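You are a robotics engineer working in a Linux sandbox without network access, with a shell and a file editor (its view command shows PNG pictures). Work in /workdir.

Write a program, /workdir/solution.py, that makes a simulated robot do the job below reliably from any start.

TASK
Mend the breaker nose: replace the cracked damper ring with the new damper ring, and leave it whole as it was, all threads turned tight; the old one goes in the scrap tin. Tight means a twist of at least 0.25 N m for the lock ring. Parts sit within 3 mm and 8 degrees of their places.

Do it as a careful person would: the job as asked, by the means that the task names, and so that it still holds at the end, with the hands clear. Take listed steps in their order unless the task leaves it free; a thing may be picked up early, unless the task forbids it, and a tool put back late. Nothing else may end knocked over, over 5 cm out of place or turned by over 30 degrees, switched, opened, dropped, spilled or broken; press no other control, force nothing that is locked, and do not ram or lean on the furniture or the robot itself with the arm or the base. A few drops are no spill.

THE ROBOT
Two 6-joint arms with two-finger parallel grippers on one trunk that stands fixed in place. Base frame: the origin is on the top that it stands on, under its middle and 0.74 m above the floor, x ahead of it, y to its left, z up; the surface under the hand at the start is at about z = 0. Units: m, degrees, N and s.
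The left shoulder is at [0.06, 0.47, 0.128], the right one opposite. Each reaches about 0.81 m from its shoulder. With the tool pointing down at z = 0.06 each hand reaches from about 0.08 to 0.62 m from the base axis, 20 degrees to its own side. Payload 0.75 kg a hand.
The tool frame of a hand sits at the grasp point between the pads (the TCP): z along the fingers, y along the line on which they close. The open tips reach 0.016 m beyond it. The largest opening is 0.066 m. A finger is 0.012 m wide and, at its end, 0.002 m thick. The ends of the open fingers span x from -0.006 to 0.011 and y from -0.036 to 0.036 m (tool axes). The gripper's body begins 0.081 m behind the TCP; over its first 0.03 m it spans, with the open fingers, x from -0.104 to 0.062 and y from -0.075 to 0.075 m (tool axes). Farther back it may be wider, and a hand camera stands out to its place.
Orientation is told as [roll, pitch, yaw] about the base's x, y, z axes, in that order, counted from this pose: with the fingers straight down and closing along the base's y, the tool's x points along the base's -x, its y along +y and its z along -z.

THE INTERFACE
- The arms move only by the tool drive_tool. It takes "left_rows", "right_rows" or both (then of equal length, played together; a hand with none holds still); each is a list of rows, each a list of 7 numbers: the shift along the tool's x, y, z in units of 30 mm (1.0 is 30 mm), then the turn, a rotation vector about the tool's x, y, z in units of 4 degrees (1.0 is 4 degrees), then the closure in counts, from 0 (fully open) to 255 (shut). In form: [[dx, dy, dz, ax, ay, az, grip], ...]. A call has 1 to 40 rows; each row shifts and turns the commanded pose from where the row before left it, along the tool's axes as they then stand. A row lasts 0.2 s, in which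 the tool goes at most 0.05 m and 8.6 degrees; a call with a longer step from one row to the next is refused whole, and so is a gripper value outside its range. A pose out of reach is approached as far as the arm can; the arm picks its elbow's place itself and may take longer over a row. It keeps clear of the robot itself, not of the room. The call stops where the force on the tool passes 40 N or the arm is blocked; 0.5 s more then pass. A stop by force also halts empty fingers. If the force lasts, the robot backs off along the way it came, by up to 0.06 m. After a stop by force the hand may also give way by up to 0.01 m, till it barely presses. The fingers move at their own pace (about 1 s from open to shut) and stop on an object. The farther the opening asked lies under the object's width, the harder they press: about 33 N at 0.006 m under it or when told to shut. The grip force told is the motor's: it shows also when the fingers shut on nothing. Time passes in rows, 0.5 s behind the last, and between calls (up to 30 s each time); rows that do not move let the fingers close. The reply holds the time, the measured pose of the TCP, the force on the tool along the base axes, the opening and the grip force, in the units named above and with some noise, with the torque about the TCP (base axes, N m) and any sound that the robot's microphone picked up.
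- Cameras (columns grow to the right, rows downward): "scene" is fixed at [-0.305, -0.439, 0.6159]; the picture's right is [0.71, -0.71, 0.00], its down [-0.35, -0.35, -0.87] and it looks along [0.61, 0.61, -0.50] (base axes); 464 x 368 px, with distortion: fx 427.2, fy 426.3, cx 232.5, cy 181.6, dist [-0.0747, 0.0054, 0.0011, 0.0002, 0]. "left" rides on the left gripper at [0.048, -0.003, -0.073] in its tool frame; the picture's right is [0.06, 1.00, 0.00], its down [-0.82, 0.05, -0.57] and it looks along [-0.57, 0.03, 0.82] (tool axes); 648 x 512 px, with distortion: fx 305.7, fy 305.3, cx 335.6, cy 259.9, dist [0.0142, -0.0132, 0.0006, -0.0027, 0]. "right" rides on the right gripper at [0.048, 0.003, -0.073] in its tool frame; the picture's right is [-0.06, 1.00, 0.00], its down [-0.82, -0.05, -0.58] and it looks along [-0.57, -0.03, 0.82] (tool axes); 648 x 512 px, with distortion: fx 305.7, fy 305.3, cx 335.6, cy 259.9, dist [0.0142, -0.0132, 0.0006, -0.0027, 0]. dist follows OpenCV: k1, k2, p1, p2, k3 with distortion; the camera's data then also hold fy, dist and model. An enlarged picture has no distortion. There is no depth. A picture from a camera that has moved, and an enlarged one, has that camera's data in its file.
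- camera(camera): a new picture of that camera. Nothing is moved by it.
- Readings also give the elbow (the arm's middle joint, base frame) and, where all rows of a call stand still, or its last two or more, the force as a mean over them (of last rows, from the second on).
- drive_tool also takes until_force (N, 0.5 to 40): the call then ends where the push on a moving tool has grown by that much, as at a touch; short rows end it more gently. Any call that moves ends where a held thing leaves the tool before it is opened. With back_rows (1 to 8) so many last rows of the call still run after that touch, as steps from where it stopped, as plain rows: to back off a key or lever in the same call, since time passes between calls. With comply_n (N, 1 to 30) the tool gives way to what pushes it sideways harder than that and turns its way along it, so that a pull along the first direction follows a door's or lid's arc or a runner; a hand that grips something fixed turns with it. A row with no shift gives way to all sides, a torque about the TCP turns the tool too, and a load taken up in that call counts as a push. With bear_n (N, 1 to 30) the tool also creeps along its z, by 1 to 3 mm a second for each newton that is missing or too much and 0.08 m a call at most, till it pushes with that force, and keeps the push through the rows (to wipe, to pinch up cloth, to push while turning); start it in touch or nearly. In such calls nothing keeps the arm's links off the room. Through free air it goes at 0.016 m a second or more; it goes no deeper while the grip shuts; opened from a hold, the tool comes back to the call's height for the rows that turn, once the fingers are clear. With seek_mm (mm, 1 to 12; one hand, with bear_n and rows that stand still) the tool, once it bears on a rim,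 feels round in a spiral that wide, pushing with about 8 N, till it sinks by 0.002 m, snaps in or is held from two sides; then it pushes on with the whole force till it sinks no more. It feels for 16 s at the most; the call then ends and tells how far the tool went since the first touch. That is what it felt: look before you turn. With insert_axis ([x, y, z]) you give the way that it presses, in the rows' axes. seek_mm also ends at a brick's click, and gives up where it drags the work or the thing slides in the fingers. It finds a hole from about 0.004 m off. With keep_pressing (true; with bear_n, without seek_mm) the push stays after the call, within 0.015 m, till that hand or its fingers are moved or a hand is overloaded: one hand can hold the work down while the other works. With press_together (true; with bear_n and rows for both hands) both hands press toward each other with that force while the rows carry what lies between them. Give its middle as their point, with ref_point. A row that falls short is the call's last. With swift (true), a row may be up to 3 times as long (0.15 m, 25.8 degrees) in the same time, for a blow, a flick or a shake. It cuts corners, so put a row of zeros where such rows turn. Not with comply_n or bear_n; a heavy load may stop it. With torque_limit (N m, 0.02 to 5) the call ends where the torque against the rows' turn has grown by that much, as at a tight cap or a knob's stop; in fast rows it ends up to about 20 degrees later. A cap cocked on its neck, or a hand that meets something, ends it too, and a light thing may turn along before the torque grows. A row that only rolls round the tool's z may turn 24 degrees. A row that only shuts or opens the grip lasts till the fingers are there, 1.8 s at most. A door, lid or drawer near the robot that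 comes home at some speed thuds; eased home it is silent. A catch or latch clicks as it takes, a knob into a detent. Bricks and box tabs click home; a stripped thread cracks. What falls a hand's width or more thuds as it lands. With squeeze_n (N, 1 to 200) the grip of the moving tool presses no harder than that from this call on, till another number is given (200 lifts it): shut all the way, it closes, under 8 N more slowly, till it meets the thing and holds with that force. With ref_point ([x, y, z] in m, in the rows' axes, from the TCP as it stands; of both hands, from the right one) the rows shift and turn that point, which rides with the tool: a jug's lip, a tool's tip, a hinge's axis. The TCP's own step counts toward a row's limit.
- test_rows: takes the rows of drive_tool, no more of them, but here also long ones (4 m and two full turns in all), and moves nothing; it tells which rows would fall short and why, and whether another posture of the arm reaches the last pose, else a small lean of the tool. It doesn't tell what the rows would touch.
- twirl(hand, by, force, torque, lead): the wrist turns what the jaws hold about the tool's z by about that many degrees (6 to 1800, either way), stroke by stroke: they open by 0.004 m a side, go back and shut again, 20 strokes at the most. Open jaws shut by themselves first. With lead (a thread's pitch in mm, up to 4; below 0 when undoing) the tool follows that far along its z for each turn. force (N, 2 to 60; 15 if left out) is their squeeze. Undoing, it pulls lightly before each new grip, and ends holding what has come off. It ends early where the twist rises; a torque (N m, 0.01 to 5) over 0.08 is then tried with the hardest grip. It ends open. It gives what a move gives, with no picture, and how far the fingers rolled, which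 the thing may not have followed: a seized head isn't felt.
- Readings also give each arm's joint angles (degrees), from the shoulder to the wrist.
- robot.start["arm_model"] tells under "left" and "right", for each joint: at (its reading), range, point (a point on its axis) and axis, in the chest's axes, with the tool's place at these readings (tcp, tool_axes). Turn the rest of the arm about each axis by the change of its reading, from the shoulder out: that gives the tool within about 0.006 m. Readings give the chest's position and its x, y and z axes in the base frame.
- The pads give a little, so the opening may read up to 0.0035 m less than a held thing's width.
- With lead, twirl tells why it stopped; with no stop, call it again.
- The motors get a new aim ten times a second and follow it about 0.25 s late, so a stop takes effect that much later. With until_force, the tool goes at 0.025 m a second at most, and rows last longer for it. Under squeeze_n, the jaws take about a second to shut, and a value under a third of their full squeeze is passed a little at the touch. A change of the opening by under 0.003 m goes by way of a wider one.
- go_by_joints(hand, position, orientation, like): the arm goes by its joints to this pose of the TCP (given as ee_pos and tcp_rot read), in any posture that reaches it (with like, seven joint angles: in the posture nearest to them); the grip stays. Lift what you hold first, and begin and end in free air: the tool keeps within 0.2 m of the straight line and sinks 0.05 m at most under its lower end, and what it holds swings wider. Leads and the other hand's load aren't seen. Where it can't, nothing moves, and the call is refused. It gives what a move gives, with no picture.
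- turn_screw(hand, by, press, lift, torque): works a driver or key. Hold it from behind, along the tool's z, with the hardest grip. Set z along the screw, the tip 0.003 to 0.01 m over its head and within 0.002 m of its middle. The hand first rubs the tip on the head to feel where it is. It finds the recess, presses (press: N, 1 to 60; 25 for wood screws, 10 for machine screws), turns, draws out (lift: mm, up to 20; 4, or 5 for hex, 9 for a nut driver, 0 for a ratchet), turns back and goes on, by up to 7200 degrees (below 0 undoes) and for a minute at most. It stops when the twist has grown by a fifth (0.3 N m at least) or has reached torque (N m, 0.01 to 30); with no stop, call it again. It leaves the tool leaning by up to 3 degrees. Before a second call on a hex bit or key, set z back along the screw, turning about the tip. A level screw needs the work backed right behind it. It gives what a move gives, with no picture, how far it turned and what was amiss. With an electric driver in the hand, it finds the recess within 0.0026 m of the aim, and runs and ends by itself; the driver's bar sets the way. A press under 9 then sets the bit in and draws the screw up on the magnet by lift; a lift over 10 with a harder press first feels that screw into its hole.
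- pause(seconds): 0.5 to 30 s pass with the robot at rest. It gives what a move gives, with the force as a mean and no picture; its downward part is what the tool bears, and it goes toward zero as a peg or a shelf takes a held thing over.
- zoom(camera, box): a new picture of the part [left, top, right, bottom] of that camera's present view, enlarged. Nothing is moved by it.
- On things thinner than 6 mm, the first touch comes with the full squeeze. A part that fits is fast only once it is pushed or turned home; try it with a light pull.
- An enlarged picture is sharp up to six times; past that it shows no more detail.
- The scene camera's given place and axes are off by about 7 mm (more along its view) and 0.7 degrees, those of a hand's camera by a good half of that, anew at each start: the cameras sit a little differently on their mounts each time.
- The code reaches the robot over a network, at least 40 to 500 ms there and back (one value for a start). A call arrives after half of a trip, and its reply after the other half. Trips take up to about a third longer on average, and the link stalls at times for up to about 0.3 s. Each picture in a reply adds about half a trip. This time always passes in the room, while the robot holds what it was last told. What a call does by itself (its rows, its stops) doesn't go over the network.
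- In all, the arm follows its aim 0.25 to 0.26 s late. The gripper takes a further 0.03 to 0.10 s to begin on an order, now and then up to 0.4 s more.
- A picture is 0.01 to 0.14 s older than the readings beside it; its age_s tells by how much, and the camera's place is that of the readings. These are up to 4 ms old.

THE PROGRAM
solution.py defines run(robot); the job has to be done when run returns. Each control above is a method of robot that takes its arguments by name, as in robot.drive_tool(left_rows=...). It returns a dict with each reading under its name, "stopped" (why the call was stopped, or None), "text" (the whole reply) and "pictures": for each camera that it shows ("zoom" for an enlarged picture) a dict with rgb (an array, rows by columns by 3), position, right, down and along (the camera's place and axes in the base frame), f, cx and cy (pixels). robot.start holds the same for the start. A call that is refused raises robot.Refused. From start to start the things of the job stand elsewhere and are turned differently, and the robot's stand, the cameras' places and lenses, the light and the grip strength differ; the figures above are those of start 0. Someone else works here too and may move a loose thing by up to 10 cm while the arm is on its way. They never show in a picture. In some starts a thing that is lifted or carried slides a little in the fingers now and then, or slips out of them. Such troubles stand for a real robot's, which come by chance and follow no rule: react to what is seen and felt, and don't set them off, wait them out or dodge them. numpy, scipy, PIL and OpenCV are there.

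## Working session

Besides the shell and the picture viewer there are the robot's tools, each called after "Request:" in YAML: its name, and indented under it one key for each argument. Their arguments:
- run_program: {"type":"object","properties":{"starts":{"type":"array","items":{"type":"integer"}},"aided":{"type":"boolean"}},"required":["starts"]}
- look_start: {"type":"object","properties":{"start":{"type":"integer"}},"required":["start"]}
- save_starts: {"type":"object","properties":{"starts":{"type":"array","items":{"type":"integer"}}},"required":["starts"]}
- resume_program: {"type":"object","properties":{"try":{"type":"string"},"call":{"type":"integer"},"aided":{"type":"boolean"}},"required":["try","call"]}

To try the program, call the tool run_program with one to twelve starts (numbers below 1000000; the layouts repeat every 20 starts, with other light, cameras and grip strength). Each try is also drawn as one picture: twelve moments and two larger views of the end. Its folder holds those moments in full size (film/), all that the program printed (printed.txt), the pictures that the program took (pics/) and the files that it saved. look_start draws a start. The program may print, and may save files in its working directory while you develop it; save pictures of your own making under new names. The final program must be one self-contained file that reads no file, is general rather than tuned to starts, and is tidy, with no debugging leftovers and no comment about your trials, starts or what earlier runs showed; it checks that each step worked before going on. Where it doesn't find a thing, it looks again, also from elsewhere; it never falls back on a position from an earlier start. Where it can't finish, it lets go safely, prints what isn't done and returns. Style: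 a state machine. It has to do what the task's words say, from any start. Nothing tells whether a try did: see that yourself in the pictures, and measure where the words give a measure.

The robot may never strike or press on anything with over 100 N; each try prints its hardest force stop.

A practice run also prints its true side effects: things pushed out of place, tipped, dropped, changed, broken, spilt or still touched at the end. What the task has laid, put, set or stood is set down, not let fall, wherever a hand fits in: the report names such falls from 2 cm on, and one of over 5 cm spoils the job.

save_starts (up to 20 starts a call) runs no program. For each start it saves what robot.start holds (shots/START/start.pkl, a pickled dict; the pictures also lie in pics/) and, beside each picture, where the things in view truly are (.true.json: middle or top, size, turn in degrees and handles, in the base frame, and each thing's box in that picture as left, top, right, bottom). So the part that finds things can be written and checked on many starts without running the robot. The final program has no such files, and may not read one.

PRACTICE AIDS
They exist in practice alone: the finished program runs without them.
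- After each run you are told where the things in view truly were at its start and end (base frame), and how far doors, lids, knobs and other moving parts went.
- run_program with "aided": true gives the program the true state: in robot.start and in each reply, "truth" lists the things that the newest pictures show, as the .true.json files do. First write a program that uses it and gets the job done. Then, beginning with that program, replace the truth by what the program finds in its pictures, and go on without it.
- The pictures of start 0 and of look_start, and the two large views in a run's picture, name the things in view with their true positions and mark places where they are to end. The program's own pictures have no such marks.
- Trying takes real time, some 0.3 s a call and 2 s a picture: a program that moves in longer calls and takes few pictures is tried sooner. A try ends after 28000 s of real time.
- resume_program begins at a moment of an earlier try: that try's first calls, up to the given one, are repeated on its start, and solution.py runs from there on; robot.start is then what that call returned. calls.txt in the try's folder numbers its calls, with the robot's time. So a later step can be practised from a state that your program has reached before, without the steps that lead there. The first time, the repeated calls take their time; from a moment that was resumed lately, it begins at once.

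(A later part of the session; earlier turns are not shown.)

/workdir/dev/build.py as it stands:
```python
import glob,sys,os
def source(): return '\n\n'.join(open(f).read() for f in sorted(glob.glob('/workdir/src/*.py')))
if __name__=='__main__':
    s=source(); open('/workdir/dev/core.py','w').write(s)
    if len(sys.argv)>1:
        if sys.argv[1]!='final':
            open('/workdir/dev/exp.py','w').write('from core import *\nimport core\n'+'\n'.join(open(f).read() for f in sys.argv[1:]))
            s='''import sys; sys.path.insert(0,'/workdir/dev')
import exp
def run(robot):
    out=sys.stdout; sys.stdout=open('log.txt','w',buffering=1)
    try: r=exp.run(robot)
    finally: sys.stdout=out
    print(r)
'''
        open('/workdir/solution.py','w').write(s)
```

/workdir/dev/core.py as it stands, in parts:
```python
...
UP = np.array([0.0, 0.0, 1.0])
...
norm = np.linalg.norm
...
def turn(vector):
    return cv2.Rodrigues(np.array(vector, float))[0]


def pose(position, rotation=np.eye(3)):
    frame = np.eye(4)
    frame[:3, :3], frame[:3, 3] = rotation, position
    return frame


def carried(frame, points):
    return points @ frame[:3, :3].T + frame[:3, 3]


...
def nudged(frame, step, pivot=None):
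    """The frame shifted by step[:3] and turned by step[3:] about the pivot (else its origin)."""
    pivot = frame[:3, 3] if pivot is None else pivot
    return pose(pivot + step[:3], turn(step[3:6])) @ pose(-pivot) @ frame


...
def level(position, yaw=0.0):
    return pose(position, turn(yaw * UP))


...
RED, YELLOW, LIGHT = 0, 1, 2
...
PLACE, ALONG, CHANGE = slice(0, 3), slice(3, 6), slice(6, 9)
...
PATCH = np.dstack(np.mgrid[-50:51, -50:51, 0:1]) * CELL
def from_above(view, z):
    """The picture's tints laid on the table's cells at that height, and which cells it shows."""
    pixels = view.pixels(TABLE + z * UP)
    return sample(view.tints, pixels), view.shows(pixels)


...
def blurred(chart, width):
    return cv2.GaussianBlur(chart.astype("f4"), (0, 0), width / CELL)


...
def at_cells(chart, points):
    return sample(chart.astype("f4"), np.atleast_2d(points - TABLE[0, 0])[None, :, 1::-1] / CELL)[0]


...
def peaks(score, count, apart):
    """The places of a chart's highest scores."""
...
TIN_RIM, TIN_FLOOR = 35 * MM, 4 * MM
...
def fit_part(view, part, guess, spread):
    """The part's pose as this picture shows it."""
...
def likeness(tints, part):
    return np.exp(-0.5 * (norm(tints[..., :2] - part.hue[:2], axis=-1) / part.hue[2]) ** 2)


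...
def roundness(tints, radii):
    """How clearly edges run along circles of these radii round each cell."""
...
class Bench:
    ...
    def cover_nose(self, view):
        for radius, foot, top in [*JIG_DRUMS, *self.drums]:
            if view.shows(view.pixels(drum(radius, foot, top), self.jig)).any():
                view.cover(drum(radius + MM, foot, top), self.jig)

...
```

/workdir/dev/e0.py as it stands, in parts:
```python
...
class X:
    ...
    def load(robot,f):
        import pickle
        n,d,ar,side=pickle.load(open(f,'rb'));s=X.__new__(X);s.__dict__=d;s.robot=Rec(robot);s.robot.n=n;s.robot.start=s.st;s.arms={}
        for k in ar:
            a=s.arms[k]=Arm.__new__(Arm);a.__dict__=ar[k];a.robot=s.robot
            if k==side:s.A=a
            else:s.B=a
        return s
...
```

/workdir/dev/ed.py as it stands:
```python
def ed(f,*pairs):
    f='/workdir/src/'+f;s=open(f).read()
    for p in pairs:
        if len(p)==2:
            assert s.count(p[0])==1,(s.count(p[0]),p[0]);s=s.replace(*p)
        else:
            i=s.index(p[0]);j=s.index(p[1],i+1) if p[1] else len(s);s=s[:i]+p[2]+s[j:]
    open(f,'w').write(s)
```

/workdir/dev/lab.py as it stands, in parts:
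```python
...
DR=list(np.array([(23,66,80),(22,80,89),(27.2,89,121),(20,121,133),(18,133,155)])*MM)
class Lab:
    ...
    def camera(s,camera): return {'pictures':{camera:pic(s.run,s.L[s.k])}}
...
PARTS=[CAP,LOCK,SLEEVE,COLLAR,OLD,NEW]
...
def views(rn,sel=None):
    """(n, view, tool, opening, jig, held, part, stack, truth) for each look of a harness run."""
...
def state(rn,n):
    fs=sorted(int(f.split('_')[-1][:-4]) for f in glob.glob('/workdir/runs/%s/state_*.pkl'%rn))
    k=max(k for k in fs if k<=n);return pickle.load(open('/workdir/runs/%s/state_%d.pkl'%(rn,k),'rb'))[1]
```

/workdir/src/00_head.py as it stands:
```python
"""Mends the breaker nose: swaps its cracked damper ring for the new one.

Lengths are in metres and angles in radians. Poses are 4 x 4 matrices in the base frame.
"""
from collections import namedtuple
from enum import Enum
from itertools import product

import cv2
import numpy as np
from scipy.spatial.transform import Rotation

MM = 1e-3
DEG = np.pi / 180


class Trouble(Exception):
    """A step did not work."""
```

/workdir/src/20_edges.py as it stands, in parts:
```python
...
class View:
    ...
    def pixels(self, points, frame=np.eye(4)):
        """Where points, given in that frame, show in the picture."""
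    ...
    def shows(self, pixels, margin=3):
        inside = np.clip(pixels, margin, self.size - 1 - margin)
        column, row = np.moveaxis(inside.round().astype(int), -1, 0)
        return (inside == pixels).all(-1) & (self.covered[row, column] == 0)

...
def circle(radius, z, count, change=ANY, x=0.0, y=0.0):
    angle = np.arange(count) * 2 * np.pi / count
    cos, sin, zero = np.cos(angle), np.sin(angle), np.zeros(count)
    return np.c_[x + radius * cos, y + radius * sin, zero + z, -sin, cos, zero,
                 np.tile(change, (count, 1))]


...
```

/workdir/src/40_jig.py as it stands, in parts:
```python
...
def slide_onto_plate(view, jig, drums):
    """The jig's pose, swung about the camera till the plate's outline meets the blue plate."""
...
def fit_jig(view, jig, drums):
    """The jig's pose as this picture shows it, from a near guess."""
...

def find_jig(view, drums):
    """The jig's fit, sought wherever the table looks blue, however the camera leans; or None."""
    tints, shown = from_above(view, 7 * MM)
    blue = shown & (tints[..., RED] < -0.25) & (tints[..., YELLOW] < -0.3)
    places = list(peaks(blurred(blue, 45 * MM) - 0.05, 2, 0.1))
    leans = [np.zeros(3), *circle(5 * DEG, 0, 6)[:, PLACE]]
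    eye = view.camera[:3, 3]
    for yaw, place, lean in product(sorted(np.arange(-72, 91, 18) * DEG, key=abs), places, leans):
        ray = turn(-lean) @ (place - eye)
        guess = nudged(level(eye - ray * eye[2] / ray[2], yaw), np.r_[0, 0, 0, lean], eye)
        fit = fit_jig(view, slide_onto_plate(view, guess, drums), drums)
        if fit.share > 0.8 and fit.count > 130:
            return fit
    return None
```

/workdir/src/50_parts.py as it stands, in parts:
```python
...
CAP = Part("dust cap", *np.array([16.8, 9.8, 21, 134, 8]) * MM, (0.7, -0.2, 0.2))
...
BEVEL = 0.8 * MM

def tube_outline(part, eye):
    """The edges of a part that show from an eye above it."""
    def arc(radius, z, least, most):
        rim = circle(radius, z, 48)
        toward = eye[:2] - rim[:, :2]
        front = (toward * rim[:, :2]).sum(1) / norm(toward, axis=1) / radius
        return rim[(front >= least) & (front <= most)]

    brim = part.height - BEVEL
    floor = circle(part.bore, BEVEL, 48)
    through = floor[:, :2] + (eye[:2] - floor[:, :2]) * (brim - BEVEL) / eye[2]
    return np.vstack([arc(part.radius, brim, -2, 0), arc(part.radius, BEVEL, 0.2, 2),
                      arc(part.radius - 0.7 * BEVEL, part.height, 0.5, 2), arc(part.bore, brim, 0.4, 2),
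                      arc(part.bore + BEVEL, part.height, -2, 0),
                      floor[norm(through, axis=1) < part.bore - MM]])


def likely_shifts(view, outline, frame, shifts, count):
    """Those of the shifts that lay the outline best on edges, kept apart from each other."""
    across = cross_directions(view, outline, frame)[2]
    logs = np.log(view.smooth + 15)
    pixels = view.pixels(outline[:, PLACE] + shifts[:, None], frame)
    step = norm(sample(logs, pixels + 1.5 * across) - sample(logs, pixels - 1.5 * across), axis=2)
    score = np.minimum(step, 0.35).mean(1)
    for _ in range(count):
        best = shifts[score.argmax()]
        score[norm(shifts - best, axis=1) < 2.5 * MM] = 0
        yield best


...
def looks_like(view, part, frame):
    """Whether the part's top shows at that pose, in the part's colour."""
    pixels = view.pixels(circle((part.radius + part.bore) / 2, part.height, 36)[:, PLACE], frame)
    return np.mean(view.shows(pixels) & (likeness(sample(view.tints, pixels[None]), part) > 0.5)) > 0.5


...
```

```bash
cd /workdir/dev; python3 - <<'E'
from ed import ed
ed('40_jig.py',('def find_jig(',None,'''def blue_places(view):
    """Guesses at the jig's pose, wherever the table looks blue."""
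    tints, shown = from_above(view, 7 * MM)
    blue = shown & (tints[..., RED] < -0.25) & (tints[..., YELLOW] < -0.3)
    places = list(peaks(blurred(blue, 45 * MM) - 0.05, 2, 0.1))
    return [level(place, yaw) for yaw in sorted(np.arange(-36, 37, 18) * DEG, key=abs) for place in places]


def find_jig(view, guesses, drums):
    """The fit of the jig with its cap on, from guesses that may be far off and lean; or None."""
    eye = view.camera[:3, 3]
    leans = [np.zeros(3), *circle(4.5 * DEG, 0, 6)[:, PLACE], *circle(9 * DEG, 0, 8)[:, PLACE]]
    for guess in guesses:
        best = fit_jig(view, guess, drums)
        for lean in leans:
            if best.share < 0.85 or best.count < 130:
                ray = turn(-lean) @ (guess[:3, 3] - eye)
                leant = nudged(pose(eye - ray * eye[2] / ray[2], guess[:3, :3]), np.r_[0, 0, 0, lean], eye)
                best = max(best, fit_jig(view, slide_onto_plate(view, leant, drums), drums), key=hit_count)
        if best.share > 0.7 and best.count > 130 and looks_like(view, CAP, best.frame @ pose(CAP.seat * UP)):
            return best
    return None
'''))
ed('00_head.py',('from itertools import product\n',''))
ed('50_parts.py',('def tube_outline','def likely_shifts','''def tube_outline(part, eye):
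    """The edges of a part that show from an eye above it; a wall seen edge-on has only one."""
    def arc(radius, z, least, most):
        rim = circle(radius, z, 48)
        toward = eye[:2] - rim[:, :2]
        front = (toward * rim[:, :2]).sum(1) / norm(toward, axis=1) / radius
        return rim[(front >= least) & (front <= most)]

    def radius_at_brim(rim):
        return norm(rim[:, :2] + (eye[:2] - rim[:, :2]) * (brim - BEVEL) / eye[2], axis=1)

    brim, blur = part.height - BEVEL, 0.013 * norm(eye)
    foot, floor = arc(part.radius, BEVEL, 0.2, 2), circle(part.bore, BEVEL, 48)
    return np.vstack([arc(part.radius, brim, -2, 0), arc(part.radius - 0.7 * BEVEL, part.height, 0.5, 2),
                      arc(part.bore, brim, 0.4, 2), arc(part.bore + BEVEL, part.height, -2, 0),
                      foot[radius_at_brim(foot) > part.radius + blur],
                      floor[radius_at_brim(floor) < part.bore - blur]])


'''))
E
python3 build.py
cat > t10.py <<'E'
from lab import *
from multiprocessing import Pool
cv2.setNumThreads(1)
def job(s):
    rn='015_start%d'%s;out=[];rng=np.random.default_rng(s)
    for n,v,tool,op,jig,held,part,stack,T in views(rn,[5,7,9,20,22,24] if s!=39 else [5,7,9]):
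        c=v.camera;r=[]
        for k in range(2):
            d=rng.normal(size=3);d*=4*DEG/norm(d)
            v.camera=nudged(c,np.r_[rng.normal(size=3)*5*MM,d]) if k else c
            t=time.time();f=find_jig(v,blue_places(v) if n in(5,20) else [jig],DR)
            r.append(('%.2f'%f.share if f else 'NO')+'/%.0f'%(time.time()-t))
        out.append('%d: '%n+' '.join(r))
    return '%d %s'%(s,' | '.join(out))
t=time.time()
for r in Pool(2).imap(job,[20,21,23,24,27,30,31,32,34,35,38,39]): print(r)
print(time.time()-t)
E
export OMP_NUM_THREADS=1 OPENBLAS_NUM_THREADS=1; python3 t10.py
```

```text
20 5: 0.95/1 0.94/1 | 7: 0.89/0 0.88/1 | 9: 0.94/0 0.94/1 | 20: 0.80/14 0.80/7 | 22: 0.83/7 0.84/7 | 24: 0.90/0 0.90/1
21 5: 0.73/24 0.72/5 | 7: 0.80/7 0.83/6 | 9: 0.98/0 0.97/1 | 20: 0.90/0 0.91/0 | 22: 0.93/0 0.93/0 | 24: 0.96/0 0.96/1
23 5: 0.88/8 0.89/7 | 7: 0.89/0 0.90/1 | 9: 0.99/0 0.98/1 | 20: 0.93/1 0.93/3 | 22: 0.92/0 0.92/1 | 24: 0.99/0 0.99/0
24 5: 0.89/1 0.89/1 | 7: 0.88/1 0.88/0 | 9: 0.99/1 0.99/0 | 20: 0.94/1 0.94/1 | 22: 0.96/0 0.96/0 | 24: 0.99/0 0.99/1
27 5: 0.86/2 0.86/1 | 7: 0.86/0 0.86/1 | 9: 0.98/0 0.98/0 | 20: 0.84/7 0.84/7 | 22: 0.91/2 0.92/2 | 24: NO/2 NO/1
30 5: 0.94/1 0.94/1 | 7: 0.93/0 0.92/1 | 9: 0.98/0 0.98/0 | 20: 0.95/1 0.95/2 | 22: 0.98/0 0.98/0 | 24: 0.98/0 0.98/1
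31 5: 0.92/0 0.93/1 | 7: 0.86/0 0.86/1 | 9: 0.99/0 0.98/0 | 20: 0.93/1 0.93/1 | 22: 0.95/0 0.96/0 | 24: 0.99/0 0.99/0
32 5: 0.92/7 0.93/1 | 7: 0.85/1 0.87/1 | 9: 0.91/0 0.99/0 | 20: 0.90/1 0.90/1 | 22: 0.97/1 0.97/1 | 24: 1.00/1 1.00/1
34 5: 0.95/1 0.95/1 | 7: 0.86/0 0.86/0 | 9: 0.99/0 0.99/0 | 20: 0.85/1 0.85/1 | 22: 0.96/0 0.95/0 | 24: 0.98/0 0.98/1
35 5: 0.92/1 0.93/1 | 7: 0.85/1 0.93/1 | 9: 0.97/0 0.97/1 | 20: 0.94/1 0.94/1 | 22: 0.96/0 0.96/0 | 24: 0.98/0 0.98/1
38 5: 0.86/1 0.84/7 | 7: 0.82/7 NO/7 | 9: 0.98/0 0.98/1 | 20: 0.94/1 0.94/3 | 22: 0.96/0 0.95/1 | 24: 0.99/0 0.99/0
39 5: 0.81/7 0.80/7 | 7: 0.93/7 0.93/3 | 9: NO/1 NO/1
115.43322038650513
```

```bash
cd /workdir/dev; cat > t11.py <<'E'
from lab import *
from multiprocessing import Pool
cv2.setNumThreads(1)
def job(rn):
    out=[];b=state(rn,100).bench;nose=None
    for n,v,tool,op,jig,held,p0,stack,T in views(rn):
        if nose is None: nose=np.array(T[CAP.name]['centre'])*[1,1,0]
        if jig is None or held is not None or (n>30 and norm((tool[:3,3]-jig[:3,3])[:2])<.03) : continue
        b.stack=stack;b.cover_nose(v)
        for part in PARTS:
            t=T.get(part.name)
            if t is None: continue
            tp=carried(jig,np.r_[t['centre'][:2],t['foot_top_z'][0]]-nose)
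            floor=TIN_FLOOR if .003<tp[2]<.006 else 0
            px=v.pixels(circle(part.radius,part.height,24)[:,PLACE],pose(tp));vis=v.shows(px).mean() if tp[2]<.01 else 0
            tints, shown = from_above(v, floor+part.height)
            face = (abs(norm(PATCH, axis=2) - (part.radius + part.bore) / 2) < 2.5 * MM).astype("f4")
            alike = cv2.filter2D(likeness(tints, part) * shown, -1, face / face.sum())
            rd=roundness(tints, (part.radius, part.bore));got=0
            for p in peaks(rd*alike*(b.from_tall>0)-.15,3,part.radius):
                f=fit_part(v, part, pose(p+floor*UP), [1.2 * MM, 1.2 * MM, 0.7 * MM, DEG, DEG])
                e=norm(f.frame[:3,3]-tp);got|=e<.02
                out.append((rn[-2:],n,part.name,vis,norm(v.camera[:3,3]-p),e,at_cells(rd,p)[0],at_cells(alike,p)[0],f.share,f.count,looks_like(v,part,f.frame)))
            if not got and vis>.95: out.append((rn[-2:],n,part.name,vis,norm(v.camera[:3,3]-tp),0,at_cells(rd,tp)[0],at_cells(alike,tp)[0],0,0,False))
    return out
R=sum(Pool(2).map(job,['015_start%d'%s for s in [20,21,23,30,31,34,35,38]]+['014_start5','014_start8']),[])
pickle.dump(R,open('R11.pkl','wb'));print(len(R))
E
export OMP_NUM_THREADS=1 OPENBLAS_NUM_THREADS=1; time python3 t11.py
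```

```text
2190
real	2m28.430s
user	4m4.298s
sys	0m4.589s
```

```bash
cd /workdir/dev; cat > t12.py <<'E'
import pickle,numpy as np
np.set_printoptions(precision=2,suppress=True,linewidth=200)
R=pickle.load(open('R11.pkl','rb'))
for nm in sorted({r[2] for r in R}):
    X=[r for r in R if r[2]==nm];A=np.array([r[3:] for r in X],float)
    true=(A[:,2]<.02);vis=A[:,0]>.95;near=A[:,1]<.34
    print(nm)
    for lab,m in(('true near',true&vis&near),('true far',true&vis&~near),('part vis',true&~vis)):
        if m.any(): print('  ',lab,m.sum(),'rd',np.percentile(A[m,3],[0,5,50]),'alike',np.percentile(A[m,4],[0,5,50]),'share',np.percentile(A[m,5],[0,5,50]),'cnt',np.percentile(A[m,6],[0,5,50]),'like %.2f'%A[m,7].mean())
    m=~true&(A[:,7]>0)
    if m.any():
        print('   false',m.sum(),'rd',np.percentile(A[m,3],[50,95,100]),'share',np.percentile(A[m,5],[50,95,100]))
        for i in sorted(np.where(m)[0],key=lambda i:-A[i,3]-A[i,5])[:4]: print('      F',X[i][:2],A[i])
    for i in sorted(np.where(true&vis&near)[0],key=lambda i:A[i,3]+A[i,5]+A[i,7])[:4]: print('      T',X[i][:2],A[i])
E
python3 t12.py
```

```text
cracked damper ring
   true near 19 rd [0.6  0.63 0.76] alike [0.79 0.89 0.97] share [0.48 0.57 0.74] cnt [49.  58.9 80. ] like 1.00
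   true far 17 rd [0.49 0.68 0.78] alike [0.48 0.78 0.89] share [0.4  0.66 0.81] cnt [41.  69.8 87. ] like 1.00
   part vis 11 rd [0.44 0.48 0.72] alike [0.51 0.51 0.83] share [0.76 0.77 0.83] cnt [43.  46.5 65. ] like 0.91
   false 380 rd [0.27 0.56 0.69] share [0.29 0.45 0.57]
      F ('20', 173) [ 1.    0.45  0.29  0.6   0.51  0.5  50.    1.  ]
      F ('38', 146) [ 0.75  0.41  0.14  0.56  0.44  0.54 44.    1.  ]
      F ('21', 305) [ 1.    0.27  0.15  0.69  0.45  0.39 33.    1.  ]
      F ('38', 152) [ 0.83  0.41  0.14  0.59  0.44  0.48 39.    1.  ]
      T ('21', 201) [ 1.    0.29  0.    0.69  0.79  0.48 49.    1.  ]
      T ('t5', 185) [ 1.    0.14  0.    0.64  0.95  0.58 60.    1.  ]
      T ('t5', 183) [ 1.    0.26  0.    0.6   0.95  0.74 62.    1.  ]
      T ('t5', 178) [ 1.    0.14  0.    0.63  0.91  0.72 78.    1.  ]
dust cap
   true near 57 rd [0.31 0.36 0.9 ] alike [0.5  0.73 0.97] share [0.25 0.34 0.81] cnt [26.  33.8 86. ] like 1.00
   true far 18 rd [0.31 0.34 0.92] alike [0.6  0.61 0.93] share [0.41 0.49 0.87] cnt [42.   49.65 79.  ] like 0.94
   part vis 29 rd [0.35 0.42 0.8 ] alike [0.33 0.43 0.86] share [0.6  0.67 0.8 ] cnt [22.  34.6 72. ] like 0.90
   false 9 rd [0.31 0.69 0.84] share [0.37 0.46 0.47]
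      F ('t5', 20) [ 0.    0.64  0.25  0.84  0.54  0.46 47.    1.  ]
      F ('21', 177) [ 1.    0.45  0.03  0.46  0.55  0.44 37.    1.  ]
      F ('21', 161) [ 1.    0.23  0.03  0.4   0.79  0.47 48.    1.  ]
      F ('35', 173) [ 1.    0.17  0.02  0.31  0.66  0.37 38.    1.  ]
      T ('38', 140) [ 1.    0.2   0.02  0.31  0.77  0.27 27.    1.  ]
      T ('t8', 140) [ 1.    0.18  0.02  0.34  0.59  0.27 29.    1.  ]
      T ('t8', 198) [ 1.    0.18  0.02  0.36  0.6   0.25 26.    1.  ]
      T ('t5', 185) [ 1.    0.17  0.02  0.35  0.5   0.35 35.    1.  ]
grip sleeve
   true near 33 rd [0.76 0.78 0.84] alike [0.94 0.96 0.98] share [0.59 0.66 0.79] cnt [67.  69.8 86. ] like 1.00
   true far 10 rd [0.85 0.86 0.87] alike [0.97 0.97 0.99] share [0.77 0.8  0.87] cnt [78. 78. 84.] like 1.00
   part vis 15 rd [0.56 0.57 0.83] alike [0.67 0.67 0.84] share [0.77 0.77 0.9 ] cnt [71.  71.7 79. ] like 1.00
   false 551 rd [0.24 0.35 0.49] share [0.31 0.44 0.54]
      F ('23', 172) [ 0.33  0.38  0.12  0.4   0.54  0.5  51.    1.  ]
      F ('20', 161) [ 1.    0.45  0.22  0.49  0.53  0.38 38.    1.  ]
      F ('20', 155) [ 1.    0.45  0.22  0.49  0.52  0.37 37.    1.  ]
      F ('20', 167) [ 1.    0.45  0.22  0.48  0.55  0.37 38.    1.  ]
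      T ('34', 203) [ 1.    0.15  0.    0.79  0.98  0.59 67.    1.  ]
      T ('30', 113) [ 1.    0.15  0.    0.83  0.96  0.6  68.    1.  ]
      T ('34', 115) [ 1.    0.16  0.    0.78  0.98  0.73 82.    1.  ]
      T ('31', 200) [ 1.    0.15  0.    0.78  0.99  0.75 86.    1.  ]
lock ring
   true near 47 rd [0.71 0.75 0.85] alike [0.76 0.78 0.89] share [0.56 0.63 0.81] cnt [60.  66.3 80. ] like 1.00
   true far 26 rd [0.75 0.8  0.92] alike [0.63 0.64 0.88] share [0.6  0.65 0.93] cnt [61.   65.25 84.5 ] like 1.00
   part vis 12 rd [0.44 0.49 0.56] alike [0.32 0.32 0.47] share [0.68 0.71 0.9 ] cnt [36.   37.65 47.  ] like 0.67
   false 560 rd [0.27 0.45 0.86] share [0.31 0.48 0.61]
      F ('23', 164) [ 1.    0.43  0.25  0.85  0.78  0.61 46.    1.  ]
      F ('23', 152) [ 1.    0.43  0.25  0.86  0.78  0.55 41.    1.  ]
      F ('23', 170) [ 1.    0.43  0.25  0.86  0.76  0.54 40.    1.  ]
      F ('23', 176) [ 1.    0.43  0.25  0.84  0.76  0.51 37.    1.  ]
      T ('23', 180) [ 1.    0.27  0.    0.84  0.89  0.56 61.    1.  ]
      T ('30', 95) [ 1.    0.14  0.    0.77  0.88  0.64 66.    1.  ]
      T ('t5', 178) [ 1.    0.23  0.    0.79  0.76  0.62 69.    1.  ]
      T ('21', 99) [ 1.    0.14  0.    0.73  0.85  0.68 76.    1.  ]
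new damper ring
   true near 67 rd [0.85 0.88 0.94] alike [0.77 0.87 0.94] share [0.59 0.63 0.74] cnt [50.  52.9 67. ] like 1.00
   true far 49 rd [-0.24  0.9   0.94] alike [0.01 0.74 0.97] share [0.   0.74 0.81] cnt [ 0.  61.4 79. ] like 0.96
   part vis 25 rd [0.37 0.42 0.64] alike [0.42 0.47 0.62] share [0.34 0.44 0.83] cnt [24. 33. 50.] like 0.84
   false 8 rd [0.45 0.9  0.93] share [0.58 0.83 0.84]
      F ('21', 20) [ 1.    0.61  0.05  0.85  0.94  0.82 85.    1.  ]
      F ('t8', 20) [ 1.    0.58  0.02  0.82  0.8   0.84 81.    1.  ]
      F ('38', 20) [ 0.71  0.42  0.03  0.93  0.97  0.71 71.    1.  ]
      F ('23', 20) [ 0.58  0.53  0.03  0.55  0.6   0.65 69.    1.  ]
      T ('21', 99) [ 1.    0.33  0.    0.85  0.98  0.69 70.    1.  ]
      T ('38', 174) [ 1.    0.27  0.    0.96  0.84  0.59 50.    1.  ]
      T ('38', 142) [ 1.    0.27  0.    0.95  0.89  0.61 51.    1.  ]
      T ('t8', 120) [ 1.    0.34  0.    0.85  0.77  0.72 73.    1.  ]
thrust collar
   true near 34 rd [0.78 0.8  0.87] alike [0.72 0.77 0.95] share [0.58 0.62 0.78] cnt [57. 59. 76.] like 1.00
   true far 18 rd [0.66 0.66 0.82] alike [0.3  0.31 0.9 ] share [0.46 0.47 0.77] cnt [38.   38.85 76.  ] like 0.72
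   part vis 6 rd [0.44 0.44 0.49] alike [0.34 0.34 0.43] share [0.62 0.64 0.86] cnt [20.   21.25 35.  ] like 0.50
   false 1 rd [0.41 0.41 0.41] share [0.43 0.43 0.43]
      F ('21', 179) [ 1.    0.44  0.03  0.41  0.66  0.43 44.    1.  ]
      T ('34', 175) [ 1.    0.15  0.    0.79  0.95  0.6  59.    1.  ]
      T ('34', 134) [ 1.    0.14  0.    0.8   0.95  0.63 62.    1.  ]
      T ('t8', 140) [ 1.    0.15  0.    0.86  0.93  0.58 57.    1.  ]
      T ('t5', 178) [ 1.    0.29  0.    0.78  0.89  0.68 76.    1.  ]
```

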